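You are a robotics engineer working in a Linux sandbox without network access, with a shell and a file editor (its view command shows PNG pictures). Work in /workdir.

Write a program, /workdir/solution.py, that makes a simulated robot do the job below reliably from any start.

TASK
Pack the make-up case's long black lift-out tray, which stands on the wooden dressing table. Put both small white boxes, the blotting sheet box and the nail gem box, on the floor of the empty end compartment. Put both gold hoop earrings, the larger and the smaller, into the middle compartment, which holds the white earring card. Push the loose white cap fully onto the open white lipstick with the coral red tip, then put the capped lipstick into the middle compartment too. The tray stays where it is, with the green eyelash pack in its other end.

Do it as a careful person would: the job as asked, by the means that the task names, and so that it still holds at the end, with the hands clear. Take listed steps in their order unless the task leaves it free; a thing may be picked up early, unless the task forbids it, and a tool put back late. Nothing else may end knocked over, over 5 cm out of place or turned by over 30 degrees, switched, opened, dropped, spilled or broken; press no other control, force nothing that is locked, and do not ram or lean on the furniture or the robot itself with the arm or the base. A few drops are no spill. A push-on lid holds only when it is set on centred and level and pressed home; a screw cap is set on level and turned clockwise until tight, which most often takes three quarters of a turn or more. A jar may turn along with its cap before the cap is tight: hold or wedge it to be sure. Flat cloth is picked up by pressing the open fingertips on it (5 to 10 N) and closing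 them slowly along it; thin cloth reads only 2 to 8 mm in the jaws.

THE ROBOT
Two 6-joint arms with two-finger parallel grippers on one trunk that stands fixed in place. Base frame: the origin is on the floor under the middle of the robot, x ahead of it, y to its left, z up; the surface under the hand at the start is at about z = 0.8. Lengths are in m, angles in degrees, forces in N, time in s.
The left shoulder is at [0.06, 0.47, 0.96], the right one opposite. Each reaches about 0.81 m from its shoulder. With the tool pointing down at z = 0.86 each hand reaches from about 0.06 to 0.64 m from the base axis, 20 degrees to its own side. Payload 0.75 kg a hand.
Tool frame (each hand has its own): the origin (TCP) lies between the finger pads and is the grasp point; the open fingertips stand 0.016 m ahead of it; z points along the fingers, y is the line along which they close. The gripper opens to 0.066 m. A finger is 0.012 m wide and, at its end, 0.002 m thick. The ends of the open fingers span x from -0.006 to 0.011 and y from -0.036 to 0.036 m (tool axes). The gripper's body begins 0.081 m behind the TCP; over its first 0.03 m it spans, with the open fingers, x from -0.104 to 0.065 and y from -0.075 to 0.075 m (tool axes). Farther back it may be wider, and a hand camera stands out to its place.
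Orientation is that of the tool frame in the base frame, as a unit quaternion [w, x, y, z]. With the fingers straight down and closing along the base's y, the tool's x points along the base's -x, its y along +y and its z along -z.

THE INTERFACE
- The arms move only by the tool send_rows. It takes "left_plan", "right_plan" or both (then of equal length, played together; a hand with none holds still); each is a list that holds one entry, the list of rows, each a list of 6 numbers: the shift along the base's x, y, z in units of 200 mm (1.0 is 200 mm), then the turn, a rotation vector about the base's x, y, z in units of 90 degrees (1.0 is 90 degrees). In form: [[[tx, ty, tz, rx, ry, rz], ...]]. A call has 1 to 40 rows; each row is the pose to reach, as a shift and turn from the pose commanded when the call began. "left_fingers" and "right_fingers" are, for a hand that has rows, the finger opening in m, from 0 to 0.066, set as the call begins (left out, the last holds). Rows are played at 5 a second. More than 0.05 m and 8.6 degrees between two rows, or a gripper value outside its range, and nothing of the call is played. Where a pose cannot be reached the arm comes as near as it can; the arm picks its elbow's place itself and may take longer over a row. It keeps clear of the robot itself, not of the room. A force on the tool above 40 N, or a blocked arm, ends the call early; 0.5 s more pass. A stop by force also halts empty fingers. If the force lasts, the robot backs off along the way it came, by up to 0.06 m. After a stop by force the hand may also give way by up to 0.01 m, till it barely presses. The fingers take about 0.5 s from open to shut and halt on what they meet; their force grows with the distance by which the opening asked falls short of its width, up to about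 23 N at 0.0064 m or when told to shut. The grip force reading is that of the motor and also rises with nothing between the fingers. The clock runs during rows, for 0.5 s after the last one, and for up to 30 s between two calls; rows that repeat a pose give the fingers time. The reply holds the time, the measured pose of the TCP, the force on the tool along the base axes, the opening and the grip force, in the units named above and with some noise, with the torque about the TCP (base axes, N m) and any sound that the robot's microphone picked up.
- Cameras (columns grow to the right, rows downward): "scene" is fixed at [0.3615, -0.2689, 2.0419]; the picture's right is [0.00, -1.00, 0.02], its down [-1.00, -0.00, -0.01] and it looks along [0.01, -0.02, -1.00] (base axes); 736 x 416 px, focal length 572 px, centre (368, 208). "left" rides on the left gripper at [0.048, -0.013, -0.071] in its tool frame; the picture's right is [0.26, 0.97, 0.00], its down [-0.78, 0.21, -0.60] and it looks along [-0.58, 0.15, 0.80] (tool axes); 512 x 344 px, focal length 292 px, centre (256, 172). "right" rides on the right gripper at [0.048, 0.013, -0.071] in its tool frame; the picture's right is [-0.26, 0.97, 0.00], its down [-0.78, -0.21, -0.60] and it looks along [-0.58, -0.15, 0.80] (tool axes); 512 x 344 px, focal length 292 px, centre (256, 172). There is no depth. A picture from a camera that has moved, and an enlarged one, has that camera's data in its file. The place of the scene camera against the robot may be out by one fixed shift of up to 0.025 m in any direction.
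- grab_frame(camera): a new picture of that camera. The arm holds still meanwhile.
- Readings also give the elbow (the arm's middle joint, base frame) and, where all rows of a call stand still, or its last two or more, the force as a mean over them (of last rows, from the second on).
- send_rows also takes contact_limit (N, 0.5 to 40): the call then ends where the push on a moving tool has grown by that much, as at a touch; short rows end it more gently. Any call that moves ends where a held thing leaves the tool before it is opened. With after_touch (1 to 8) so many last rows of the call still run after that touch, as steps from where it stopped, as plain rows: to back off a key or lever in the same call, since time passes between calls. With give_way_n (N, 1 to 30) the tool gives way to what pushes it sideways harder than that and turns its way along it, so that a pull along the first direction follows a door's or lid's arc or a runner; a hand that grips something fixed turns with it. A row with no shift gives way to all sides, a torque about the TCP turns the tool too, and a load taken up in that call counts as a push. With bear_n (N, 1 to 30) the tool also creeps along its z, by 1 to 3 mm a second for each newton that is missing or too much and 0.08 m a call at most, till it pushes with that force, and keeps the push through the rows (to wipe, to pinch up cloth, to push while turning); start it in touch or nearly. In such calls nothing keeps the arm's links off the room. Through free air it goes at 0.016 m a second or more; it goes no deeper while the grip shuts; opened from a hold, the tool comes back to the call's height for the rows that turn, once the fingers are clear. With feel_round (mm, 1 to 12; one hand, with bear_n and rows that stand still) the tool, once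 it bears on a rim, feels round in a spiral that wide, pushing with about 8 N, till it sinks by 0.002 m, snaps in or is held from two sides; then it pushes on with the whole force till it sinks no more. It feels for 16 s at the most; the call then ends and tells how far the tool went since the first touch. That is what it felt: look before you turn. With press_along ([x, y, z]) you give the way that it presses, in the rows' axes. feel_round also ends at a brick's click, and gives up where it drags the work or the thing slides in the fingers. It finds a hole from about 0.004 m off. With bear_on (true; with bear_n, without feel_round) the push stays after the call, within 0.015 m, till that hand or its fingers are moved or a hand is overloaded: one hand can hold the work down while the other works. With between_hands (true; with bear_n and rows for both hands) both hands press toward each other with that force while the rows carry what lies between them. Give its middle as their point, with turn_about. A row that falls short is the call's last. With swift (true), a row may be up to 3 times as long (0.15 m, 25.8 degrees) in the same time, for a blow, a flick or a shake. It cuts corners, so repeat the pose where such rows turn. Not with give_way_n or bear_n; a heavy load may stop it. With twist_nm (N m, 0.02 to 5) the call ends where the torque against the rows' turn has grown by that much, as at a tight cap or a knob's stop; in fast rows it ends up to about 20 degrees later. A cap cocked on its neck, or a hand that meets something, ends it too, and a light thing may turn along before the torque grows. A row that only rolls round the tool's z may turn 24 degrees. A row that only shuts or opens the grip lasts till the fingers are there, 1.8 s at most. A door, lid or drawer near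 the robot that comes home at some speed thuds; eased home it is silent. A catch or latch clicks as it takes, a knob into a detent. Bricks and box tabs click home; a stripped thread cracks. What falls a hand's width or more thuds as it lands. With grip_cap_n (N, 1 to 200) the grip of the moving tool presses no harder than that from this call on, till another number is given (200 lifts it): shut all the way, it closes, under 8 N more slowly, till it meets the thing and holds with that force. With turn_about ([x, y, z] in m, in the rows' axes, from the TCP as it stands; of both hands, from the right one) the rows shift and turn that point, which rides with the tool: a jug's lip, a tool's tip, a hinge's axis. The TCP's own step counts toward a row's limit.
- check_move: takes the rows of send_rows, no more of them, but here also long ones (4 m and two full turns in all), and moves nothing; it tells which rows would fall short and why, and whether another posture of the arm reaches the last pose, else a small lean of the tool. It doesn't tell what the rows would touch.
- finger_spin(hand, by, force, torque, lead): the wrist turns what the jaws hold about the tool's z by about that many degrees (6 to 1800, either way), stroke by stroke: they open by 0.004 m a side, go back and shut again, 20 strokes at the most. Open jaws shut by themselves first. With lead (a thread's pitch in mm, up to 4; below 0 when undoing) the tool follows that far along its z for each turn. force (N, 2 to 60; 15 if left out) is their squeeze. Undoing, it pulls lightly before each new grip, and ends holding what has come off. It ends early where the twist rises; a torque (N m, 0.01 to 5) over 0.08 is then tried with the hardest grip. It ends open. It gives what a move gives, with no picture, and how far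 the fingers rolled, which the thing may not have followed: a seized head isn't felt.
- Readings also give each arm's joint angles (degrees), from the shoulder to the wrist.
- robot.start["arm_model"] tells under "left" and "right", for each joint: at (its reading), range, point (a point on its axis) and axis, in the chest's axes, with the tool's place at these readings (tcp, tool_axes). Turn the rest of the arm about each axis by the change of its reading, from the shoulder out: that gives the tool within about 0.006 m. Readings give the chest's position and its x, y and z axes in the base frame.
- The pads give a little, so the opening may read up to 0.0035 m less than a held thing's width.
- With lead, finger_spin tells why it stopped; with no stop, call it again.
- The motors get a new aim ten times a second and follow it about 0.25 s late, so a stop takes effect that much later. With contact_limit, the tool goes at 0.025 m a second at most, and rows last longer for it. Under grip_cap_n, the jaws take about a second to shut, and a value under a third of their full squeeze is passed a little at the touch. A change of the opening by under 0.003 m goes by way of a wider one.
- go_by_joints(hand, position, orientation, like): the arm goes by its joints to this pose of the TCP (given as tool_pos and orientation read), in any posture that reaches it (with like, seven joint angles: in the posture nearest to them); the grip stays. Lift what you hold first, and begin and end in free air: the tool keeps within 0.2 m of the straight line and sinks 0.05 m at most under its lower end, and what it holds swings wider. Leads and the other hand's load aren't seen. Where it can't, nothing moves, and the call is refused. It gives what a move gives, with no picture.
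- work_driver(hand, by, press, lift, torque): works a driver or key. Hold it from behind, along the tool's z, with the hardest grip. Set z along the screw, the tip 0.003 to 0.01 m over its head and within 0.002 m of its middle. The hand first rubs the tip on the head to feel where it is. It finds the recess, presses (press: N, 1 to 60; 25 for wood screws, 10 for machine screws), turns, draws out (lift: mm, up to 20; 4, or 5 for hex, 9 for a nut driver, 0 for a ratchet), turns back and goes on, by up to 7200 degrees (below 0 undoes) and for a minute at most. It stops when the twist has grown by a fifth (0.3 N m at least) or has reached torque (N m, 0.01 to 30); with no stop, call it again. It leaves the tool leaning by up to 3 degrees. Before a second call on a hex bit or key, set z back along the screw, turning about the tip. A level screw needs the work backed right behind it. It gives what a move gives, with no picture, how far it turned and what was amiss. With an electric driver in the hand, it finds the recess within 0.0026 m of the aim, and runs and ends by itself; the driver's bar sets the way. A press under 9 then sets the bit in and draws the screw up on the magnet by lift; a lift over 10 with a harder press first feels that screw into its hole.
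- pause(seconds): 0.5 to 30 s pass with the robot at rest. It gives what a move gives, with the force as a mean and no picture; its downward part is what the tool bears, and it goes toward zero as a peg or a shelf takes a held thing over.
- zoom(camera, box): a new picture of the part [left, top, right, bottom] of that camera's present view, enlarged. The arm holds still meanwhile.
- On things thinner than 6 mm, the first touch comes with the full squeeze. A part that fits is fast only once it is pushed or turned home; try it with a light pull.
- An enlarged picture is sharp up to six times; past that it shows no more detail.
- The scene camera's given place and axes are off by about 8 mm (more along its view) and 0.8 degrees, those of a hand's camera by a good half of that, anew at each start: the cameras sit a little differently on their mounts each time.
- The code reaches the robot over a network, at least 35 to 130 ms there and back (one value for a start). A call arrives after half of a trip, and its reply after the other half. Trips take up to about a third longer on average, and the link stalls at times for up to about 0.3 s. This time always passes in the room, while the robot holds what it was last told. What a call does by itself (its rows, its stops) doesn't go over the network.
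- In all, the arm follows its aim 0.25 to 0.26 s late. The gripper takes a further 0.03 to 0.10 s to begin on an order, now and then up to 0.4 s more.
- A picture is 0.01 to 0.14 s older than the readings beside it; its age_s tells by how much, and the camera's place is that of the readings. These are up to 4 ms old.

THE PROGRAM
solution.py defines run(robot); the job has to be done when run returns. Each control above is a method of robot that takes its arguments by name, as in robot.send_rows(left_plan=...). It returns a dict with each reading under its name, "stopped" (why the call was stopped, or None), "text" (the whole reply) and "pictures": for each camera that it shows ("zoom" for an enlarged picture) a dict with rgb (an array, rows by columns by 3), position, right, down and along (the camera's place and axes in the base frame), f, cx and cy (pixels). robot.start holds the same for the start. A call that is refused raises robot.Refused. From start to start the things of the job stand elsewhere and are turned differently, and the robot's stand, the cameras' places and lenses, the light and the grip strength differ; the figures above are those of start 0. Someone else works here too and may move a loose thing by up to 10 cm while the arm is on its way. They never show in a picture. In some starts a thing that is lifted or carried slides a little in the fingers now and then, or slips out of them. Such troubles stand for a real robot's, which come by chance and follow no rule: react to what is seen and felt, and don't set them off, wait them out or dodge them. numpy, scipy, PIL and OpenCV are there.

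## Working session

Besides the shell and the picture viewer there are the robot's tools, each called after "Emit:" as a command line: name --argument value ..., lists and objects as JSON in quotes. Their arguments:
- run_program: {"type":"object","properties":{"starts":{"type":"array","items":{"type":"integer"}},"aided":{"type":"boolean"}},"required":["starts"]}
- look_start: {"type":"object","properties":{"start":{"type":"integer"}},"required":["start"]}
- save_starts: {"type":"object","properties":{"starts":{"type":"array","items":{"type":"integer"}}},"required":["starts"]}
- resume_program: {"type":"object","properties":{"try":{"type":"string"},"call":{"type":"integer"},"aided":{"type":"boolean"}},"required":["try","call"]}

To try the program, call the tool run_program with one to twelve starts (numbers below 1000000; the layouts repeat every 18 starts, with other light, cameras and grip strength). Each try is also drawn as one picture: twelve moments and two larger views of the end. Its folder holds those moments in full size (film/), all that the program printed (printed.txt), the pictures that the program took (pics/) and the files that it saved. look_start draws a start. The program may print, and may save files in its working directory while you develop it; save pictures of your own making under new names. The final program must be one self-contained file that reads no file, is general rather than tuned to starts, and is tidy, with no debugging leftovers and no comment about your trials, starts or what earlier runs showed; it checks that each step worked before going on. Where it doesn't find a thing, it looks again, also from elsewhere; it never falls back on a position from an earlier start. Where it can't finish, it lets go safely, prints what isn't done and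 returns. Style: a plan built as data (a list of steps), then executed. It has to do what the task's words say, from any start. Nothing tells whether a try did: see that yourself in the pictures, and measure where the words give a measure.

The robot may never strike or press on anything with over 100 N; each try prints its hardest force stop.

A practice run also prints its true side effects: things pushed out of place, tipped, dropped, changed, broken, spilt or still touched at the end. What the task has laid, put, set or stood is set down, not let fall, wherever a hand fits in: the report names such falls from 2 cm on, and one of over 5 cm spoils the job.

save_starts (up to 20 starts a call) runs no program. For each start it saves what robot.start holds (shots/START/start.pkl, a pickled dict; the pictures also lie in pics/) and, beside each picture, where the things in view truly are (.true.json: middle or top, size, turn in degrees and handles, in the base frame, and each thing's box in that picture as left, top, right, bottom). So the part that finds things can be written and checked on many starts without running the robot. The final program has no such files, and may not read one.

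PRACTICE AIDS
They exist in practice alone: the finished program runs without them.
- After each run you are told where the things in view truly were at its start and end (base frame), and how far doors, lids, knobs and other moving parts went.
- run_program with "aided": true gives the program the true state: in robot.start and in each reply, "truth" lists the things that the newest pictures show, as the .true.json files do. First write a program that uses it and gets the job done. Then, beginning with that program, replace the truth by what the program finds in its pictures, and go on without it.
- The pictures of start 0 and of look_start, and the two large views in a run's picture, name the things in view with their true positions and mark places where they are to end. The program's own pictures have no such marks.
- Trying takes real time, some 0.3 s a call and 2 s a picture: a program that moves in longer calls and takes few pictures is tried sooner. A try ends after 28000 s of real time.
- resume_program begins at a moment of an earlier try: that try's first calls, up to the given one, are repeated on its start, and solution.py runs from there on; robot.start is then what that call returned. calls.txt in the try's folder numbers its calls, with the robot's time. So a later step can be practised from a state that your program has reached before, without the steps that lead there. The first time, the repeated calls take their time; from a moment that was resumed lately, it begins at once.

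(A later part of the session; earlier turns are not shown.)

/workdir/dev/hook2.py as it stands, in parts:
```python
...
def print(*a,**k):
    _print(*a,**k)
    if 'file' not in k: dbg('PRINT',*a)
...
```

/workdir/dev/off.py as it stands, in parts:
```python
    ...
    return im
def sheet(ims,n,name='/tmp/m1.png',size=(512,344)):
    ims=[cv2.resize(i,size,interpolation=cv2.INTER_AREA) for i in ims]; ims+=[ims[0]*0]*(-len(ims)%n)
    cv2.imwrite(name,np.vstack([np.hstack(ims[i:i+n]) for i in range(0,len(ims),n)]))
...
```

Emit:
run_program --starts '[150,151,152,153,154,155,156,157,158,159]' --aided false

```text
start 150: the program ran to its end; ended at 533 s after 377 calls; force stops 0; side effects: none; picture: runs/046_start150/film.png
truly, at the start (base frame, m): blotting sheet box middle [0.32, 0.193, 0.811], turned -85.0 degrees; lift-out tray card compartment top [0.297, -0.166, 0.803], turned 76.0 degrees; nail gem box middle [0.389, 0.304, 0.811], turned 1.0 degrees; hoop earring middle [0.572, -0.403, 0.802], turned -89.0 degrees; lift-out tray jewellery compartment top [0.326, -0.05, 0.803], turned 76.0 degrees; hoop earring middle [0.525, 0.088, 0.802], turned 171.0 degrees; lipstick middle [0.408, -0.293, 0.833], turned 37.0 degrees; false eyelash pack middle [0.355, 0.065, 0.812], turned 78.0 degrees; lift-out tray middle [0.326, -0.05, 0.826], turned 76.0 degrees; make-up case left latch middle [0.532, -0.134, 1.267], turned to -0.0 degrees (shut 0.0, open 120.0); earring card middle [0.299, -0.043, 0.803], turned 90.0 degrees; lipstick cap middle [0.27, -0.3, 0.823], turned -90.0 degrees; make-up case plain lid middle [0.672, -0.229, 1.139], turned to -0.0 degrees (shut 0.0, open 92.0); bronzer compact lid middle [0.54, 0.2, 0.813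], turned to -0.0 degrees (shut 0.0, open 120.0); bronzer compact middle [0.54, 0.2, 0.804], turned -90.0 degrees; make-up case handle lid middle [0.672, -0.032, 1.14], turned to -0.0 degrees (shut 0.0, open 92.0)
truly, at the end (base frame, m): blotting sheet box middle [0.278, -0.161, 0.814], turned -104.0 degrees; lift-out tray card compartment top [0.297, -0.165, 0.803], turned 76.0 degrees; nail gem box middle [0.339, -0.175, 0.814], turned -104.0 degrees; hoop earring middle [0.305, -0.032, 0.805], turned -27.0 degrees; lift-out tray jewellery compartment top [0.326, -0.05, 0.803], turned 76.0 degrees; hoop earring middle [0.301, -0.054, 0.808], turned 167.0 degrees; lipstick middle [0.357, -0.082, 0.836], turned 67.0 degrees; lipstick cap middle [0.357, -0.082, 0.853], turned -102.0 degrees; earring card middle [0.299, -0.043, 0.803], turned 90.0 degrees; lift-out tray middle [0.326, -0.05, 0.826], turned 76.0 degrees; false eyelash pack middle [0.355, 0.066, 0.812], turned 78.0 degrees
truly, parts that move: make-up case left latch turns from 0 (shut) to 120 (open) degrees: -0 at the start, -0 to -0 on the way, -0 at the end; make-up case plain lid turns from 0 (shut) to 92 (open) degrees: -0 at the start, -0 to -0 on the way, -0 at the end; bronzer compact lid turns from 0 (shut) to 120 (open) degrees: -0 at the start, -0 to -0 on the way, -0 at the end; make-up case handle lid turns from 0 (shut) to 92 (open) degrees: -0 at the start, -0 to -0 on the way, -0 at the end
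While trying to put the second hoop into the middle compartment: the second hoop isn't seen where it was.
The tray is packed.

start 151: the program ran to its end; ended at 425 s after 289 calls; force stops 0; side effects: none; picture: runs/046_start151/film.png
truly, at the start (base frame, m): blotting sheet box middle [0.376, 0.755, 0.811], turned -16.0 degrees; lift-out tray card compartment top [0.332, 0.393, 0.803], turned 91.0 degrees; nail gem box middle [0.451, 0.847, 0.811], turned 170.0 degrees; hoop earring middle [0.609, 0.208, 0.802], turned -53.0 degrees; lift-out tray jewellery compartment top [0.331, 0.512, 0.803], turned 91.0 degrees; hoop earring middle [0.559, 0.633, 0.802], turned -94.0 degrees; lipstick middle [0.392, 0.213, 0.833], turned -6.0 degrees; foundation jar lid middle [0.63, -0.491, 0.847], turned -75.0 degrees; lipstick cap middle [0.32, 0.25, 0.823], turned -90.0 degrees; foundation jar middle [0.63, -0.491, 0.828], turned -75.0 degrees; make-up case left latch middle [0.582, 0.416, 1.267], turned to -0.0 degrees (shut 0.0, open 120.0); perfume bottle cap middle [0.652, -0.602, 0.859], turned -75.0 degrees; lip balm pot lid middle [0.649, -0.537, 0.821], turned -80.0 degrees; hair cream tube middle [0.713, -0.543, 0.967], turned -72.0 degrees; lift-out tray middle [0.331, 0.512, 0.826], turned 91.0 degrees; lip balm pot middle [0.649, -0.537, 0.811], turned -80.0 degrees
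truly, at the end (base frame, m): blotting sheet box middle [0.313, 0.395, 0.814], turned -89.0 degrees; lift-out tray card compartment top [0.332, 0.393, 0.803], turned 91.0 degrees; nail gem box middle [0.376, 0.394, 0.814], turned 91.0 degrees; hoop earring middle [0.308, 0.525, 0.808], turned -62.0 degrees; lift-out tray jewellery compartment top [0.331, 0.512, 0.803], turned 91.0 degrees; hoop earring middle [0.306, 0.501, 0.805], turned -142.0 degrees; lipstick middle [0.369, 0.489, 0.836], turned 38.0 degrees; lipstick cap middle [0.369, 0.489, 0.853], turned -47.0 degrees; earring card middle [0.303, 0.511, 0.803], turned 105.0 degrees
truly, parts that move: make-up case left latch turns from 0 (shut) to 120 (open) degrees: -0 at the start, -0 to -0 on the way, -0 at the end; make-up case upper plain-side tray slides from 0 (shut) to 115 (open) mm: 0 at the start, 0 to 0 on the way, 0 at the end; make-up case handle lid turns from 0 (shut) to 92 (open) degrees: -0 at the start, -0 to -0 on the way, -0 at the end; make-up case plain lid turns from 0 (shut) to 92 (open) degrees: -0 at the start, -0 to -0 on the way, -0 at the end; bronzer compact lid turns from 0 (shut) to 120 (open) degrees: -0 at the start, -0 to -0 on the way, -0 at the end; straightener arm turns from 0 (shut) to 7 (open) degrees: -0 at the start, -0 to -0 on the way, -0 at the end
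While trying to put the first box into the end compartment: the first box isn't seen where it was.
The tray is packed.

start 152: the program ran to its end; ended at 405 s after 287 calls; force stops 0; side effects: none; picture: runs/046_start152/film.png
truly, at the start (base frame, m): blotting sheet box middle [0.335, 0.186, 0.811], turned 16.0 degrees; lift-out tray card compartment top [0.4, 0.019, 0.803], turned -90.0 degrees; nail gem box middle [0.486, 0.197, 0.811], turned -88.0 degrees; hoop earring middle [0.4, -0.454, 0.802], turned -104.0 degrees; lift-out tray jewellery compartment top [0.4, -0.1, 0.803], turned -90.0 degrees; hoop earring middle [0.579, 0.058, 0.802], turned -17.0 degrees; lipstick middle [0.467, -0.469, 0.833], turned -149.0 degrees; lift-out tray middle [0.4, -0.1, 0.826], turned -90.0 degrees; earring card middle [0.428, -0.1, 0.803], turned -76.0 degrees; lipstick cap middle [0.32, -0.35, 0.823], turned -90.0 degrees; make-up case left latch middle [0.582, -0.184, 1.267], turned to -0.0 degrees (shut 0.0, open 120.0); false eyelash pack middle [0.4, -0.219, 0.812], turned -88.0 degrees; bronzer compact lid middle [0.59, 0.15, 0.813], turned to -0.0 degrees (shut 0.0, open 120.0); make-up case plain lid middle [0.722, -0.279, 1.139], turned to -0.0 degrees (shut 0.0, open 92.0); bronzer compact middle [0.59, 0.15, 0.804], turned -90.0 degrees; make-up case upper handle-side tray middle [0.722, -0.118, 1.045], slid to 0.0 (shut 0.0, open 0.115)
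truly, at the end (base frame, m): blotting sheet box middle [0.444, 0.017, 0.814], turned 91.0 degrees; lift-out tray card compartment top [0.401, 0.022, 0.803], turned -89.0 degrees; nail gem box middle [0.38, 0.019, 0.814], turned -89.0 degrees; hoop earring middle [0.423, -0.114, 0.808], turned -80.0 degrees; lift-out tray jewellery compartment top [0.404, -0.097, 0.803], turned -89.0 degrees; hoop earring middle [0.427, -0.091, 0.805], turned -58.0 degrees; lipstick middle [0.361, -0.127, 0.836], turned -105.0 degrees; lipstick cap middle [0.361, -0.127, 0.853], turned -84.0 degrees; false eyelash pack middle [0.405, -0.216, 0.812], turned -86.0 degrees; lift-out tray middle [0.404, -0.097, 0.826], turned -89.0 degrees; earring card middle [0.433, -0.095, 0.803], turned -75.0 degrees
truly, parts that move: make-up case left latch turns from 0 (shut) to 120 (open) degrees: -0 at the start, -0 to -0 on the way, -0 at the end; bronzer compact lid turns from 0 (shut) to 120 (open) degrees: -0 at the start, -0 to -0 on the way, -0 at the end; make-up case plain lid turns from 0 (shut) to 92 (open) degrees: -0 at the start, -0 to -0 on the way, -0 at the end; make-up case upper handle-side tray slides from 0 (shut) to 115 (open) mm: 0 at the start, 0 to 0 on the way, 0 at the end; make-up case handle lid turns from 0 (shut) to 92 (open) degrees: -0 at the start, -0 to -0 on the way, -0 at the end; make-up case lower handle-side tray slides from 0 (shut) to 115 (open) mm: 0 at the start, 0 to 0 on the way, 0 at the end; make-up case lower plain-side tray slides from 0 (shut) to 115 (open) mm: 0 at the start, 0 to 0 on the way, 0 at the end
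The tray is packed.

start 153: the program ran to its end; ended at 510 s after 364 calls; force stops 0; side effects: none; picture: runs/046_start153/film.png
truly, at the start (base frame, m): blotting sheet box middle [0.321, 0.243, 0.811], turned 178.0 degrees; lift-out tray card compartment top [0.317, -0.161, 0.803], turned 89.0 degrees; nail gem box middle [0.342, 0.356, 0.811], turned 153.0 degrees; hoop earring middle [0.439, -0.336, 0.802], turned 64.0 degrees; hoop earring middle [0.435, 0.195, 0.802], turned -106.0 degrees; lipstick middle [0.348, -0.366, 0.833], turned 14.0 degrees; false eyelash pack middle [0.319, 0.077, 0.812], turned 91.0 degrees; lift-out tray middle [0.318, -0.042, 0.826], turned 89.0 degrees; earring card middle [0.29, -0.042, 0.803], turned 103.0 degrees; lipstick cap middle [0.27, -0.25, 0.823], turned -90.0 degrees; eyeshadow palette lid middle [0.606, -0.142, 1.052], turned to -0.0 degrees (shut 0.0, open 120.0); make-up case left latch middle [0.532, -0.084, 1.267], turned to -0.0 degrees (shut 0.0, open 120.0); make-up case handle lid middle [0.672, 0.018, 1.14], turned to -0.0 degrees (shut 0.0, open 92.0); bronzer compact lid middle [0.54, 0.25, 0.813], turned to -0.0 degrees (shut 0.0, open 120.0); bronzer compact middle [0.54, 0.25, 0.804], turned -90.0 degrees; make-up case plain lid middle [0.672, -0.179, 1.139], turned to -0.0 degrees (shut 0.0, open 92.0)
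truly, at the end (base frame, m): blotting sheet box middle [0.358, -0.161, 0.814], turned 89.0 degrees; lift-out tray card compartment top [0.315, -0.161, 0.803], turned 89.0 degrees; nail gem box middle [0.295, -0.16, 0.814], turned 89.0 degrees; hoop earring middle [0.293, -0.028, 0.805], turned 107.0 degrees; lift-out tray jewellery compartment top [0.317, -0.042, 0.803], turned 89.0 degrees; hoop earring middle [0.293, -0.052, 0.808], turned -165.0 degrees; lipstick middle [0.356, -0.065, 0.836], turned 43.0 degrees; earring card middle [0.29, -0.041, 0.803], turned 103.0 degrees; false eyelash pack middle [0.319, 0.077, 0.812], turned 91.0 degrees; lipstick cap middle [0.356, -0.065, 0.853], turned -105.0 degrees; lift-out tray middle [0.317, -0.042, 0.826], turned 89.0 degrees
truly, parts that move: eyeshadow palette lid turns from 0 (shut) to 120 (open) degrees: -0 at the start, -0 to -0 on the way, -0 at the end; make-up case left latch turns from 0 (shut) to 120 (open) degrees: -0 at the start, -0 to -0 on the way, -0 at the end; make-up case handle lid turns from 0 (shut) to 92 (open) degrees: -0 at the start, -0 to -0 on the way, -0 at the end; bronzer compact lid turns from 0 (shut) to 120 (open) degrees: -0 at the start, -0 to -0 on the way, -0 at the end; make-up case plain lid turns from 0 (shut) to 92 (open) degrees: -0 at the start, -0 to -0 on the way, -0 at the end; make-up case upper plain-side tray slides from 0 (shut) to 115 (open) mm: 0 at the start, 0 to 0 on the way, 0 at the end; straightener arm turns from 0 (shut) to 7 (open) degrees: -0 at the start, -0 to -0 on the way, -0 at the end
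The tray is packed.

start 154: the program ran to its end; ended at 685 s after 467 calls; force stops 1, the hardest at 40 N; side effects: none; picture: runs/046_start154/film.png
truly, at the start (base frame, m): blotting sheet box middle [0.33, 0.244, 0.811], turned 31.0 degrees; lift-out tray card compartment top [0.36, 0.038, 0.803], turned -109.0 degrees; nail gem box middle [0.445, 0.191, 0.811], turned -100.0 degrees; hoop earring middle [0.507, -0.386, 0.802], turned -41.0 degrees; lift-out tray jewellery compartment top [0.321, -0.075, 0.803], turned -109.0 degrees; hoop earring middle [0.528, 0.091, 0.802], turned 47.0 degrees; lipstick middle [0.447, -0.303, 0.833], turned -148.0 degrees; lift-out tray middle [0.321, -0.075, 0.826], turned -109.0 degrees; lipstick cap middle [0.27, -0.3, 0.823], turned -90.0 degrees; false eyelash pack middle [0.282, -0.188, 0.812], turned -107.0 degrees; make-up case left latch middle [0.532, -0.134, 1.267], turned to -0.0 degrees (shut 0.0, open 120.0); earring card middle [0.347, -0.084, 0.803], turned -95.0 degrees; make-up case plain lid middle [0.672, -0.229, 1.139], turned to -0.0 degrees (shut 0.0, open 92.0); bronzer compact lid middle [0.54, 0.2, 0.813], turned to -0.0 degrees (shut 0.0, open 120.0); make-up case upper plain-side tray middle [0.672, -0.193, 1.045], slid to 0.0 (shut 0.0, open 0.115); bronzer compact middle [0.54, 0.2, 0.804], turned -90.0 degrees
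truly, at the end (base frame, m): blotting sheet box middle [0.403, 0.027, 0.814], turned 71.0 degrees; lift-out tray card compartment top [0.36, 0.038, 0.803], turned -109.0 degrees; nail gem box middle [0.342, 0.041, 0.814], turned -109.0 degrees; hoop earring middle [0.343, -0.087, 0.808], turned 141.0 degrees; lift-out tray jewellery compartment top [0.322, -0.075, 0.803], turned -109.0 degrees; hoop earring middle [0.351, -0.063, 0.805], turned -83.0 degrees; lipstick middle [0.281, -0.078, 0.836], turned -1.0 degrees; lipstick cap middle [0.281, -0.078, 0.853], turned -17.0 degrees; false eyelash pack middle [0.283, -0.188, 0.812], turned -107.0 degrees; lift-out tray middle [0.322, -0.075, 0.826], turned -109.0 degrees; earring card middle [0.35, -0.083, 0.803], turned -95.0 degrees
truly, parts that move: make-up case left latch turns from 0 (shut) to 120 (open) degrees: -0 at the start, -0 to -0 on the way, -0 at the end; make-up case plain lid turns from 0 (shut) to 92 (open) degrees: -0 at the start, -0 to -0 on the way, -0 at the end; bronzer compact lid turns from 0 (shut) to 120 (open) degrees: -0 at the start, -0 to -0 on the way, -0 at the end; make-up case upper plain-side tray slides from 0 (shut) to 115 (open) mm: 0 at the start, 0 to 0 on the way, 0 at the end; make-up case handle lid turns from 0 (shut) to 92 (open) degrees: -0 at the start, -0 to -0 on the way, -0 at the end
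While trying to put the first hoop into the middle compartment: stopped in row 3 (left hand): the held thing left the tool; the commanded pose is now the measured one.
While trying to put the second hoop into the middle compartment: stopped in row 5 (right hand): the held thing left the tool; the commanded pose is now the measured one.
While trying to push the cap onto the lipstick: the cap doesn't go down over the lipstick.
The tray is packed.

start 155: the program ran to its end; ended at 442 s after 308 calls; force stops 0; side effects: none; picture: runs/046_start155/film.png
truly, at the start (base frame, m): blotting sheet box middle [0.448, 0.368, 0.811], turned -52.0 degrees; lift-out tray card compartment top [0.409, 0.082, 0.803], turned -102.0 degrees; nail gem box middle [0.458, 0.241, 0.811], turned 177.0 degrees; hoop earring middle [0.489, -0.292, 0.802], turned -10.0 degrees; lift-out tray jewellery compartment top [0.385, -0.035, 0.803], turned -102.0 degrees; hoop earring middle [0.591, 0.123, 0.802], turned -165.0 degrees; lipstick middle [0.387, -0.388, 0.833], turned -147.0 degrees; lift-out tray middle [0.385, -0.035, 0.826], turned -102.0 degrees; earring card middle [0.412, -0.041, 0.803], turned -88.0 degrees; lipstick cap middle [0.32, -0.25, 0.823], turned -90.0 degrees; false eyelash pack middle [0.361, -0.152, 0.812], turned -100.0 degrees; make-up case left latch middle [0.582, -0.084, 1.267], turned to -0.0 degrees (shut 0.0, open 120.0); bronzer compact lid middle [0.59, 0.25, 0.813], turned to -0.0 degrees (shut 0.0, open 120.0); bronzer compact middle [0.59, 0.25, 0.804], turned -90.0 degrees; make-up case handle lid middle [0.722, 0.018, 1.14], turned to -0.0 degrees (shut 0.0, open 92.0); make-up case upper plain-side tray middle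 [0.722, -0.143, 1.045], slid to 0.0 (shut 0.0, open 0.115)
truly, at the end (base frame, m): blotting sheet box middle [0.387, 0.086, 0.814], turned -101.0 degrees; lift-out tray card compartment top [0.407, 0.082, 0.803], turned -101.0 degrees; nail gem box middle [0.449, 0.072, 0.814], turned 79.0 degrees; hoop earring middle [0.412, -0.031, 0.805], turned -6.0 degrees; lift-out tray jewellery compartment top [0.384, -0.034, 0.803], turned -101.0 degrees; hoop earring middle [0.405, -0.051, 0.808], turned -178.0 degrees; lipstick middle [0.342, -0.053, 0.836], turned -98.0 degrees; lipstick cap middle [0.342, -0.053, 0.853], turned -71.0 degrees; false eyelash pack middle [0.361, -0.151, 0.812], turned -99.0 degrees; lift-out tray middle [0.384, -0.034, 0.826], turned -101.0 degrees; earring card middle [0.412, -0.04, 0.803], turned -87.0 degrees
truly, parts that move: make-up case left latch turns from 0 (shut) to 120 (open) degrees: -0 at the start, -0 to -0 on the way, -0 at the end; bronzer compact lid turns from 0 (shut) to 120 (open) degrees: -0 at the start, -0 to -0 on the way, -0 at the end; make-up case handle lid turns from 0 (shut) to 92 (open) degrees: -0 at the start, -0 to -0 on the way, -0 at the end; make-up case upper plain-side tray slides from 0 (shut) to 115 (open) mm: 0 at the start, 0 to 0 on the way, 0 at the end; make-up case plain lid turns from 0 (shut) to 92 (open) degrees: -0 at the start, -0 to -0 on the way, -0 at the end; straightener arm turns from 0 (shut) to 7 (open) degrees: -0 at the start, -0 to -0 on the way, -0 at the end
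The tray is packed.

start 156: the program ran to its end; ended at 454 s after 303 calls; force stops 0; side effects: none; picture: runs/046_start156/film.png
truly, at the start (base frame, m): blotting sheet box middle [0.372, 0.252, 0.811], turned -60.0 degrees; lift-out tray card compartment top [0.375, 0.031, 0.803], turned -94.0 degrees; nail gem box middle [0.479, 0.189, 0.811], turned 33.0 degrees; hoop earring middle [0.645, -0.345, 0.802], turned -28.0 degrees; lift-out tray jewellery compartment top [0.367, -0.088, 0.803], turned -94.0 degrees; hoop earring middle [0.527, 0.074, 0.802], turned -61.0 degrees; lipstick middle [0.315, -0.385, 0.833], turned -59.0 degrees; lipstick cap middle [0.32, -0.3, 0.823], turned -90.0 degrees; lift-out tray middle [0.367, -0.088, 0.826], turned -94.0 degrees; false eyelash pack middle [0.359, -0.207, 0.812], turned -92.0 degrees; earring card middle [0.395, -0.09, 0.803], turned -80.0 degrees; make-up case left latch middle [0.582, -0.134, 1.267], turned to -0.0 degrees (shut 0.0, open 120.0); make-up case plain lid middle [0.722, -0.229, 1.139], turned to -0.0 degrees (shut 0.0, open 92.0); bronzer compact lid middle [0.59, 0.2, 0.813], turned to -0.0 degrees (shut 0.0, open 120.0); bronzer compact middle [0.59, 0.2, 0.804], turned -90.0 degrees; make-up case handle lid middle [0.722, -0.032, 1.14], turned to -0.0 degrees (shut 0.0, open 92.0)
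truly, at the end (base frame, m): blotting sheet box middle [0.417, 0.029, 0.814], turned -93.0 degrees; lift-out tray card compartment top [0.373, 0.031, 0.803], turned -93.0 degrees; nail gem box middle [0.354, 0.035, 0.814], turned 87.0 degrees; hoop earring middle [0.397, -0.078, 0.805], turned -91.0 degrees; lift-out tray jewellery compartment top [0.367, -0.088, 0.803], turned -93.0 degrees; hoop earring middle [0.391, -0.101, 0.808], turned -53.0 degrees; lipstick middle [0.328, -0.111, 0.836], turned -47.0 degrees; lipstick cap middle [0.328, -0.111, 0.853], turned -107.0 degrees; false eyelash pack middle [0.359, -0.206, 0.812], turned -91.0 degrees; lift-out tray middle [0.367, -0.088, 0.826], turned -93.0 degrees; earring card middle [0.394, -0.089, 0.803], turned -79.0 degrees
truly, parts that move: make-up case left latch turns from 0 (shut) to 120 (open) degrees: -0 at the start, -0 to -0 on the way, -0 at the end; make-up case plain lid turns from 0 (shut) to 92 (open) degrees: -0 at the start, -0 to -0 on the way, -0 at the end; bronzer compact lid turns from 0 (shut) to 120 (open) degrees: -0 at the start, -0 to -0 on the way, -0 at the end; make-up case handle lid turns from 0 (shut) to 92 (open) degrees: -0 at the start, -0 to -0 on the way, -0 at the end; make-up case handle turns from 0 (shut) to 88 (open) degrees: 0 at the start, 0 to 0 on the way, 0 at the end; make-up case upper handle-side tray slides from 0 (shut) to 115 (open) mm: 0 at the start, 0 to 0 on the way, 0 at the end; straightener arm turns from 0 (shut) to 7 (open) degrees: -0 at the start, -0 to -0 on the way, -0 at the end
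The tray is packed.

start 157: the program ran to its end; ended at 421 s after 300 calls; force stops 0; side effects: none; picture: runs/046_start157/film.png
truly, at the start (base frame, m): blotting sheet box middle [0.319, 0.188, 0.811], turned -11.0 degrees; lift-out tray card compartment top [0.35, 0.039, 0.803], turned -91.0 degrees; nail gem box middle [0.427, 0.18, 0.811], turned -178.0 degrees; hoop earring middle [0.614, -0.471, 0.802], turned -24.0 degrees; lift-out tray jewellery compartment top [0.347, -0.08, 0.803], turned -91.0 degrees; hoop earring middle [0.498, 0.017, 0.802], turned -12.0 degrees; lipstick middle [0.35, -0.501, 0.833], turned 130.0 degrees; lift-out tray middle [0.347, -0.08, 0.826], turned -91.0 degrees; earring card middle [0.375, -0.081, 0.803], turned -77.0 degrees; false eyelash pack middle [0.344, -0.199, 0.812], turned -89.0 degrees; lipstick cap middle [0.32, -0.35, 0.823], turned -90.0 degrees; make-up case left latch middle [0.582, -0.184, 1.267], turned to -0.0 degrees (shut 0.0, open 120.0); bronzer compact lid middle [0.59, 0.15, 0.813], turned to -0.0 degrees (shut 0.0, open 120.0); bronzer compact middle [0.59, 0.15, 0.804], turned -90.0 degrees; make-up case plain lid middle [0.722, -0.279, 1.139], turned to -0.0 degrees (shut 0.0, open 92.0)
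truly, at the end (base frame, m): blotting sheet box middle [0.328, 0.04, 0.814], turned -91.0 degrees; lift-out tray card compartment top [0.348, 0.039, 0.803], turned -91.0 degrees; nail gem box middle [0.392, 0.04, 0.814], turned 89.0 degrees; hoop earring middle [0.371, -0.092, 0.808], turned 48.0 degrees; lift-out tray jewellery compartment top [0.346, -0.08, 0.803], turned -91.0 degrees; hoop earring middle [0.371, -0.066, 0.805], turned -5.0 degrees; lipstick middle [0.306, -0.108, 0.836], turned -174.0 degrees; lipstick cap middle [0.306, -0.108, 0.853], turned -66.0 degrees; false eyelash pack middle [0.344, -0.199, 0.812], turned -89.0 degrees; lift-out tray middle [0.346, -0.08, 0.826], turned -91.0 degrees; earring card middle [0.375, -0.08, 0.803], turned -77.0 degrees
truly, parts that move: make-up case left latch turns from 0 (shut) to 120 (open) degrees: -0 at the start, -0 to -0 on the way, -0 at the end; bronzer compact lid turns from 0 (shut) to 120 (open) degrees: -0 at the start, -0 to -0 on the way, -0 at the end; make-up case plain lid turns from 0 (shut) to 92 (open) degrees: -0 at the start, -0 to -0 on the way, -0 at the end; make-up case handle lid turns from 0 (shut) to 92 (open) degrees: -0 at the start, -0 to -0 on the way, -0 at the end; make-up case upper plain-side tray slides from 0 (shut) to 115 (open) mm: 0 at the start, 0 to 0 on the way, 0 at the end
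The tray is packed.

start 158: the program ran to its end; ended at 443 s after 312 calls; force stops 0; side effects: none; picture: runs/046_start158/film.png
truly, at the start (base frame, m): blotting sheet box middle [0.343, 0.249, 0.811], turned 16.0 degrees; lift-out tray card compartment top [0.372, 0.075, 0.803], turned -90.0 degrees; nail gem box middle [0.478, 0.302, 0.811], turned -141.0 degrees; hoop earring middle [0.48, -0.321, 0.802], turned -104.0 degrees; lift-out tray jewellery compartment top [0.371, -0.044, 0.803], turned -90.0 degrees; hoop earring middle [0.527, 0.125, 0.802], turned 92.0 degrees; lipstick middle [0.473, -0.265, 0.833], turned -73.0 degrees; lipstick cap middle [0.32, -0.25, 0.823], turned -90.0 degrees; false eyelash pack middle [0.37, -0.163, 0.812], turned -88.0 degrees; lift-out tray middle [0.371, -0.044, 0.826], turned -90.0 degrees; earring card middle [0.399, -0.044, 0.803], turned -76.0 degrees; make-up case left latch middle [0.582, -0.084, 1.267], turned to -0.0 degrees (shut 0.0, open 120.0); make-up case plain lid middle [0.722, -0.179, 1.139], turned to -0.0 degrees (shut 0.0, open 92.0); make-up case middle [0.722, -0.082, 0.965], turned 0.0 degrees; make-up case handle lid middle [0.722, 0.018, 1.14], turned to -0.0 degrees (shut 0.0, open 92.0); bronzer compact lid middle [0.59, 0.25, 0.813], turned to -0.0 degrees (shut 0.0, open 120.0)
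truly, at the end (base frame, m): blotting sheet box middle [0.414, 0.073, 0.814], turned -90.0 degrees; lift-out tray card compartment top [0.37, 0.075, 0.803], turned -90.0 degrees; nail gem box middle [0.35, 0.084, 0.814], turned 90.0 degrees; hoop earring middle [0.394, -0.05, 0.808], turned -62.0 degrees; lift-out tray jewellery compartment top [0.37, -0.044, 0.803], turned -90.0 degrees; hoop earring middle [0.395, -0.025, 0.805], turned 42.0 degrees; lipstick middle [0.332, -0.035, 0.836], turned -13.0 degrees; lipstick cap middle [0.332, -0.035, 0.853], turned -60.0 degrees; false eyelash pack middle [0.37, -0.163, 0.812], turned -88.0 degrees; lift-out tray middle [0.37, -0.044, 0.826], turned -90.0 degrees; earring card middle [0.399, -0.043, 0.803], turned -76.0 degrees
truly, parts that move: make-up case left latch turns from 0 (shut) to 120 (open) degrees: -0 at the start, -0 to -0 on the way, -0 at the end; make-up case plain lid turns from 0 (shut) to 92 (open) degrees: -0 at the start, -0 to -0 on the way, -0 at the end; make-up case handle lid turns from 0 (shut) to 92 (open) degrees: -0 at the start, -0 to -0 on the way, -0 at the end; bronzer compact lid turns from 0 (shut) to 120 (open) degrees: -0 at the start, -0 to -0 on the way, -0 at the end
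The tray is packed.

start 159: the program ran to its end; ended at 450 s after 313 calls; force stops 0; side effects: none; picture: runs/046_start159/film.png
truly, at the start (base frame, m): blotting sheet box middle [0.259, 0.327, 0.811], turned -45.0 degrees; lift-out tray card compartment top [0.346, 0.155, 0.803], turned -103.0 degrees; nail gem box middle [0.419, 0.297, 0.811], turned -25.0 degrees; hoop earring middle [0.548, -0.359, 0.802], turned 146.0 degrees; lift-out tray jewellery compartment top [0.319, 0.039, 0.803], turned -103.0 degrees; hoop earring middle [0.564, 0.066, 0.802], turned -104.0 degrees; lipstick middle [0.326, -0.383, 0.833], turned 1.0 degrees; lift-out tray middle [0.319, 0.039, 0.826], turned -103.0 degrees; earring card middle [0.346, 0.033, 0.803], turned -89.0 degrees; make-up case left latch middle [0.532, -0.134, 1.267], turned to -0.0 degrees (shut 0.0, open 120.0); false eyelash pack middle [0.292, -0.077, 0.812], turned -101.0 degrees; bronzer compact lid middle [0.54, 0.2, 0.813], turned to -0.0 degrees (shut 0.0, open 120.0); bronzer compact middle [0.54, 0.2, 0.804], turned -90.0 degrees; lipstick cap middle [0.27, -0.3, 0.823], turned -90.0 degrees; rinsing bowl middle [0.54, 0.34, 0.828], turned -90.0 degrees; brow gel cap middle [0.63, 0.191, 0.808], turned 90.0 degrees
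truly, at the end (base frame, m): blotting sheet box middle [0.328, 0.163, 0.814], turned -103.0 degrees; lift-out tray card compartment top [0.346, 0.155, 0.803], turned -103.0 degrees; nail gem box middle [0.388, 0.146, 0.814], turned -103.0 degrees; hoop earring middle [0.345, 0.025, 0.805], turned 87.0 degrees; lift-out tray jewellery compartment top [0.318, 0.039, 0.803], turned -103.0 degrees; hoop earring middle [0.346, 0.048, 0.808], turned -103.0 degrees; lipstick middle [0.279, 0.026, 0.836], turned 122.0 degrees; lipstick cap middle [0.279, 0.026, 0.853], turned 16.0 degrees; false eyelash pack middle [0.291, -0.077, 0.812], turned -101.0 degrees; lift-out tray middle [0.318, 0.039, 0.826], turned -103.0 degrees; earring card middle [0.346, 0.033, 0.803], turned -89.0 degrees
truly, parts that move: make-up case left latch turns from 0 (shut) to 120 (open) degrees: -0 at the start, -0 to -0 on the way, -0 at the end; bronzer compact lid turns from 0 (shut) to 120 (open) degrees: -0 at the start, -0 to -0 on the way, -0 at the end; make-up case plain lid turns from 0 (shut) to 92 (open) degrees: -0 at the start, -0 to -0 on the way, -0 at the end; make-up case upper plain-side tray slides from 0 (shut) to 115 (open) mm: 0 at the start, 0 to 0 on the way, 0 at the end; make-up case handle lid turns from 0 (shut) to 92 (open) degrees: -0 at the start, -0 to -0 on the way, -0 at the end; make-up case handle turns from 0 (shut) to 88 (open) degrees: 0 at the start, 0 to 0 on the way, 0 at the end; straightener arm turns from 0 (shut) to 7 (open) degrees: -0 at the start, -0 to -0 on the way, -0 at the end
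The tray is packed.
```

```bash
cd /workdir; cmp solution.py clean_046.py && echo same; ls runs/046_start154 runs/046_start154/film; cat runs/046_start154/printed.txt; grep -n -i "stop\|force" runs/046_start154/calls.txt | head; python - <<'EOF'
import cv2,numpy as np
ims=[]
for s in range(150,160):
    im=cv2.imread(f'/workdir/runs/046_start{s}/film.png'); h,w=im.shape[:2]
    c=im[600:1000,662:1258].copy(); cv2.putText(c,str(s),(8,30),0,1,(0,0,255),2); ims.append(cv2.resize(c,(477,320),interpolation=cv2.INTER_AREA))
ims+=[ims[0]*0]*2
cv2.imwrite('/tmp/m1.png',np.vstack([np.hstack(ims[i:i+4]) for i in range(0,12,4)]))
EOF
```

```text
same
runs/046_start154:
calls.txt
film
film.png
pics
printed.txt
solution.py

runs/046_start154/film:
00_0s.png
01_22s.png
02_60s.png
03_93s.png
04_118s.png
05_165s.png
06_207s.png
07_300s.png
08_374s.png
09_467s.png
10_642s.png
11_685s.png
While trying to put the first hoop into the middle compartment: stopped in row 3 (left hand): the held thing left the tool; the commanded pose is now the measured one.
While trying to put the second hoop into the middle compartment: stopped in row 5 (right hand): the held thing left the tool; the commanded pose is now the measured one.
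While trying to push the cap onto the lipstick: the cap doesn't go down over the lipstick.
The tray is packed.
```

View /workdir/runs/046_start154/film.png

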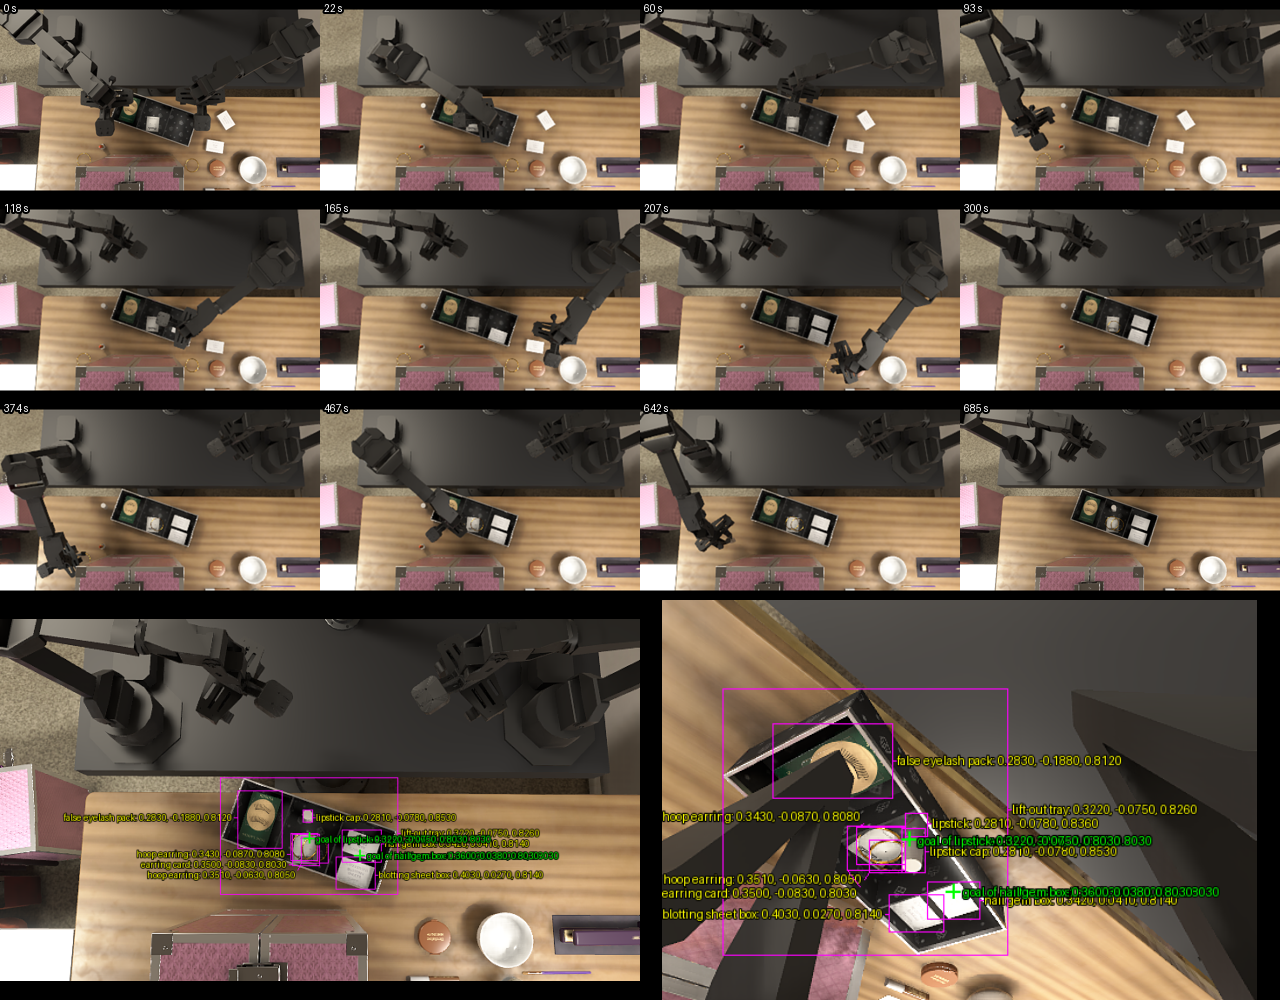

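View /tmp/m1.png

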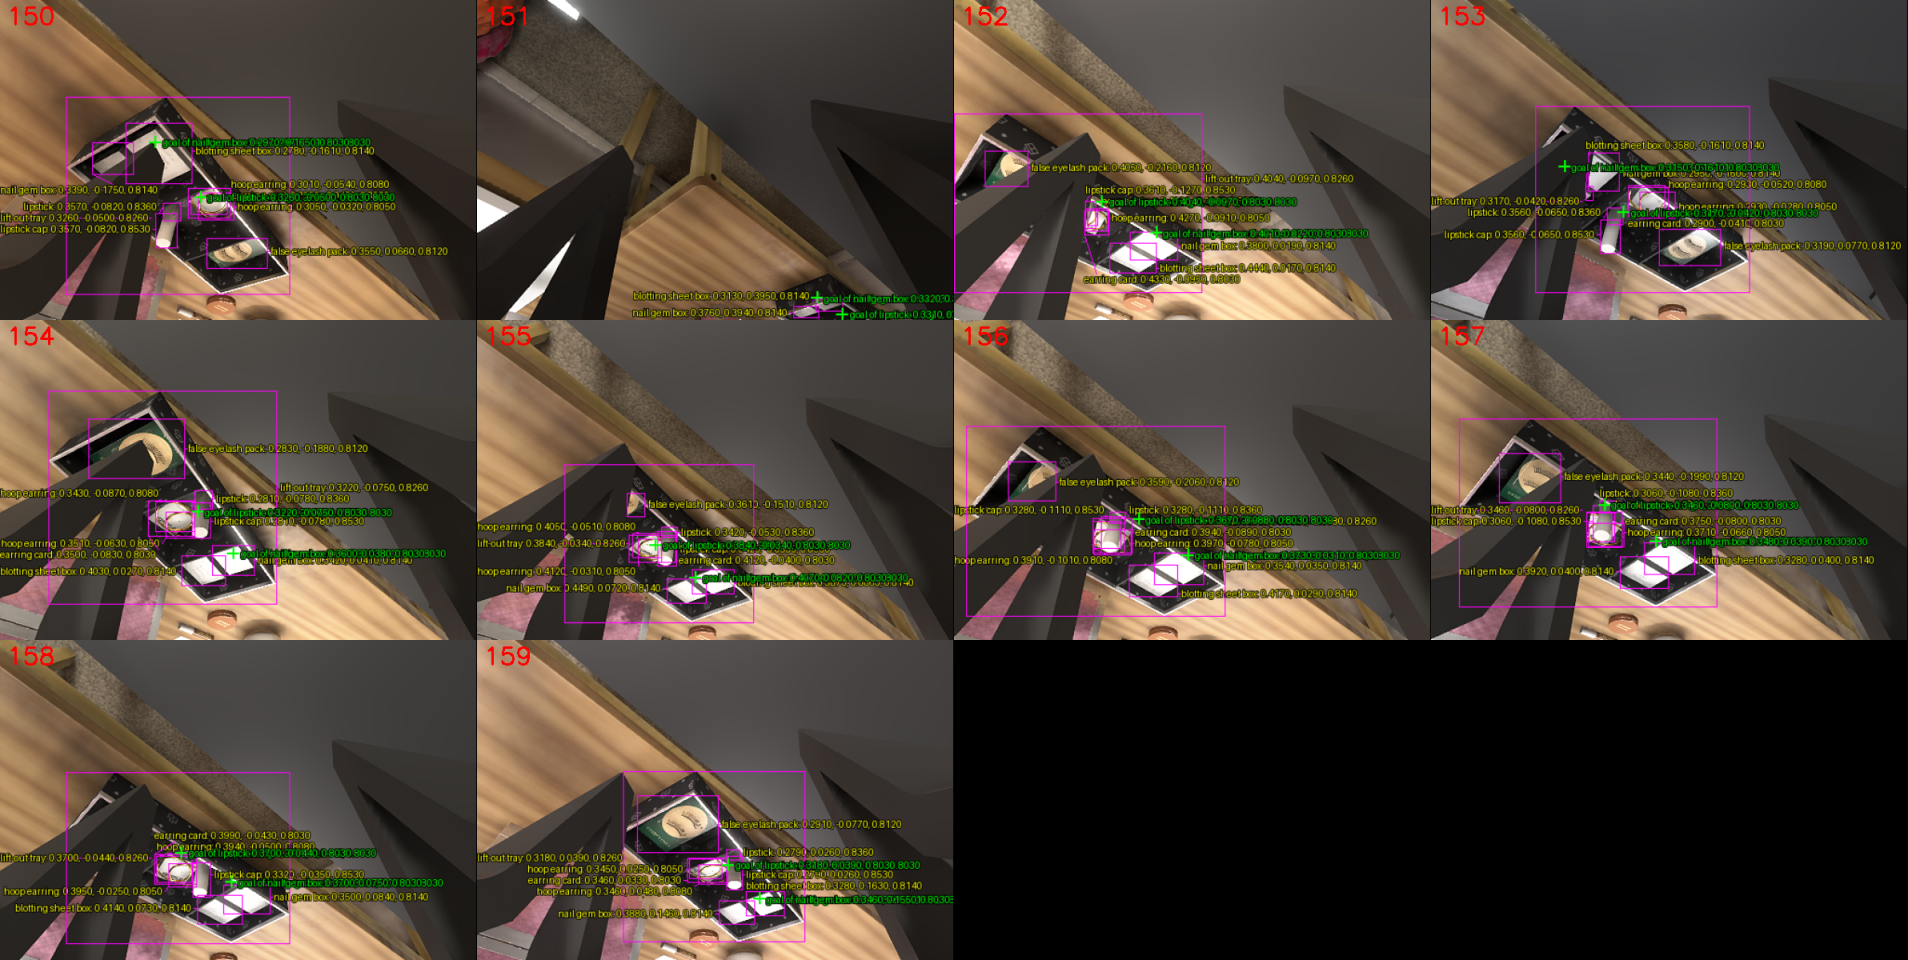

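```bash
cd /workdir; python - <<'EOF'
import numpy as np
# true end places as reported by run 046: tray (x,y,yaw), boxes (x,y,yaw), hoops, lipstick
R={150:((.326,-.05,76),[(.278,-.161,-104),(.339,-.175,-104)],[(.305,-.032),(.301,-.054)],(.357,-.082),(.326,-.05)),
151:((.331,.512,91),[(.313,.395,-89),(.376,.394,91)],[(.308,.525),(.306,.501)],(.369,.489),(.331,.512)),
152:((.404,-.097,-89),[(.444,.017,91),(.38,.019,-89)],[(.423,-.114),(.427,-.091)],(.361,-.127),(.4,-.1)),
153:((.317,-.042,89),[(.358,-.161,89),(.295,-.16,89)],[(.293,-.028),(.293,-.052)],(.356,-.065),(.318,-.042)),
154:((.322,-.075,-109),[(.403,.027,71),(.342,.041,-109)],[(.343,-.087),(.351,-.063)],(.281,-.078),(.321,-.075)),
155:((.384,-.034,-101),[(.387,.086,-101),(.449,.072,79)],[(.412,-.031),(.405,-.051)],(.342,-.053),(.385,-.035)),
156:((.367,-.088,-93),[(.417,.029,-93),(.354,.035,87)],[(.397,-.078),(.391,-.101)],(.328,-.111),(.367,-.088)),
157:((.346,-.08,-91),[(.328,.04,-91),(.392,.04,89)],[(.371,-.092),(.371,-.066)],(.306,-.108),(.347,-.08)),
158:((.37,-.044,-90),[(.414,.073,-90),(.35,.084,90)],[(.394,-.05),(.395,-.025)],(.332,-.035),(.371,-.044)),
159:((.318,.039,-103),[(.328,.163,-103),(.388,.146,-103)],[(.345,.025),(.346,.048)],(.279,.026),(.319,.039))}
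for s,(t,B,H,L,t0) in R.items():
    a=np.radians(t[2]); M=np.array([[np.cos(a),np.sin(a)],[-np.sin(a),np.cos(a)]]); f=lambda p:(M@(np.array(p[:2])-t[:2])*1e3).round().astype(int).tolist()
    print(s,'boxes',[f(b) for b in B],'hoops',[f(h) for h in H],'lipstick',f(L),'tray moved %.0f mm'%(1e3*np.hypot(t[0]-t0[0],t[1]-t0[1])))
EOF
awk '{print $1,$2,$4}' runs/046_start154/calls.txt | sed -n 335,440p | awk '{printf "%s:%s:%s ",$1,$2,substr($3,1,4)}'; echo; ls runs/046_start154/pics | grep png | tail -48 | tr '\n' ' '
```

```text
150 boxes [[-119, 20], [-118, -43]] hoops [[12, 25], [-10, 23]] lipstick [-24, -38] tray moved 0 mm
151 boxes [[-117, 20], [-119, -43]] hoops [[13, 23], [-11, 25]] lipstick [-24, -38] tray moved 0 mm
152 boxes [[-113, 42], [-116, -22]] hoops [[17, 19], [-6, 23]] lipstick [29, -44] tray moved 5 mm
153 boxes [[-118, -43], [-118, 20]] hoops [[14, 24], [-10, 24]] lipstick [-22, -39] tray moved 1 mm
154 boxes [[-123, 43], [-116, -19]] hoops [[5, 24], [-21, 24]] lipstick [16, -38] tray moved 1 mm
155 boxes [[-118, -20], [-116, 44]] hoops [[-8, 27], [13, 24]] lipstick [27, -38] tray moved 1 mm
156 boxes [[-119, 44], [-122, -19]] hoops [[-12, 29], [12, 25]] lipstick [25, -38] tray moved 0 mm
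157 boxes [[-120, -20], [-121, 44]] hoops [[12, 25], [-14, 25]] lipstick [29, -40] tray moved 1 mm
158 boxes [[-117, 44], [-128, -20]] hoops [[6, 24], [-19, 25]] lipstick [-9, -38] tray moved 1 mm
159 boxes [[-123, -18], [-120, 44]] hoops [[8, 29], [-15, 25]] lipstick [21, -35] tray moved 1 mm
335:514.8:send 336:514.9:grab 337:516.8:send 338:518.0:send 339:519.2:send 340:520.4:send 341:521.4:send 342:523.0:send 343:524.2:send 344:524.3:zoom 345:524.5:grab 346:526.8:send 347:528.0:send 348:529.2:send 349:529.3:grab 350:531.2:send 351:532.3:send 352:533.5:send 353:534.7:send 354:535.9:send 355:537.1:send 356:538.4:send 357:539.6:send 358:540.8:send 359:541.8:send 360:543.4:send 361:544.6:send 362:544.7:zoom 363:544.9:grab 364:547.3:send 365:548.5:send 366:549.7:send 367:549.8:grab 368:551.7:send 369:552.9:send 370:554.1:send 371:555.2:send 372:556.4:send 373:557.8:send 374:559.0:send 375:560.2:send 376:561.4:send 377:562.4:send 378:564.0:send 379:567.6:send 380:568.8:send 381:570.0:send 382:571.1:send 383:572.3:send 384:573.5:send 385:574.7:send 386:575.9:send 387:577.7:send 388:579.7:send 389:580.7:send 390:583.8:send 391:586.6:send 392:586.7:grab 393:588.7:send 394:588.8:grab 395:590.5:send 396:590.6:grab 397:593.6:send 398:595.8:send 399:595.9:grab 400:597.8:send 401:597.8:grab 402:600.3:send 403:600.4:grab 404:602.3:send 405:602.4:grab 406:605.9:send 407:606.0:grab 408:607.0:send 409:608.6:send 410:608.7:zoom 411:610.0:send 412:611.2:send 413:612.4:send 414:613.6:send 415:614.6:send 416:616.6:send 417:619.5:send 418:619.6:zoom 419:619.7:grab 420:622.1:send 421:623.3:send 422:624.5:send 423:624.6:grab 424:626.8:send 425:628.0:send 426:629.2:send 427:630.4:send 428:631.5:send 429:633.0:send 430:634.1:send 431:635.3:send 432:638.7:send 433:640.5:send 434:641.7:send 435:641.8:zoom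 436:643.1:send 437:643.2:zoom 438:648.3:send 439:649.7:send 440:650.9:send 
293_left.png 295_left.png 297_left.png 300_right.png 302_right.png 305_left.png 309_right.png 311_right.png 314_right.png 329_right.png 332_right.png 335_right.png 355_right.png 357_right.png 360_right.png 362_right.png 365_zoom.png 373_zoom.png 374_right.png 378_right.png 387_zoom.png 388_right.png 392_right.png 405_zoom.png 406_right.png 411_right.png 437_left.png 439_left.png 441_left.png 444_right.png 446_right.png 448_right.png 450_right.png 452_right.png 456_zoom.png 464_zoom.png 465_right.png 469_right.png 482_zoom.png 484_zoom.png 497_right.png 500_left.png 502_left.png 504_left.png 508_right.png 510_right.png 512_right.png 514_right.png 
```

```bash
cd /workdir; python - <<'EOF'
import cv2,numpy as np
d='/workdir/runs/046_start154/pics/'
N=['365_zoom','373_zoom','374_right','378_right','387_zoom','388_right','392_right','405_zoom','411_right','464_zoom','465_right','469_right']
ims=[]
for n in N:
    c=cv2.resize(cv2.imread(d+n+'.png'),(448,301),interpolation=cv2.INTER_AREA); cv2.putText(c,n,(8,24),0,.7,(0,0,255),2); ims.append(c)
cv2.imwrite('/tmp/m1.png',np.vstack([np.hstack(ims[i:i+4]) for i in range(0,12,4)]))
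im=cv2.imread('/workdir/runs/046_start151/film/'+sorted(__import__('os').listdir('/workdir/runs/046_start151/film'))[-1]); print(im.shape); cv2.imwrite('/tmp/m2.png',im)
EOF
awk '{print $1,$2,$4}' runs/046_start154/calls.txt | sed -n 305,336p | awk '{printf "%s:%s:%s ",$1,$2,substr($3,1,4)}'
```

```text
(400, 640, 3)
305:475.4:send 306:476.6:send 307:477.8:send 308:479.0:send 309:480.1:send 310:482.1:send 311:484.1:send 312:485.3:send 313:486.5:send 314:486.6:grab 315:490.9:send 316:491.0:grab 317:492.9:send 318:492.9:grab 319:495.3:send 320:495.4:grab 321:496.5:send 322:498.1:send 323:498.1:zoom 324:499.4:send 325:500.6:send 326:501.8:send 327:503.0:send 328:504.0:send 329:506.0:send 330:509.6:send 331:509.7:zoom 332:509.9:grab 333:512.3:send 334:513.5:send 335:514.8:send 336:514.9:grab 
```

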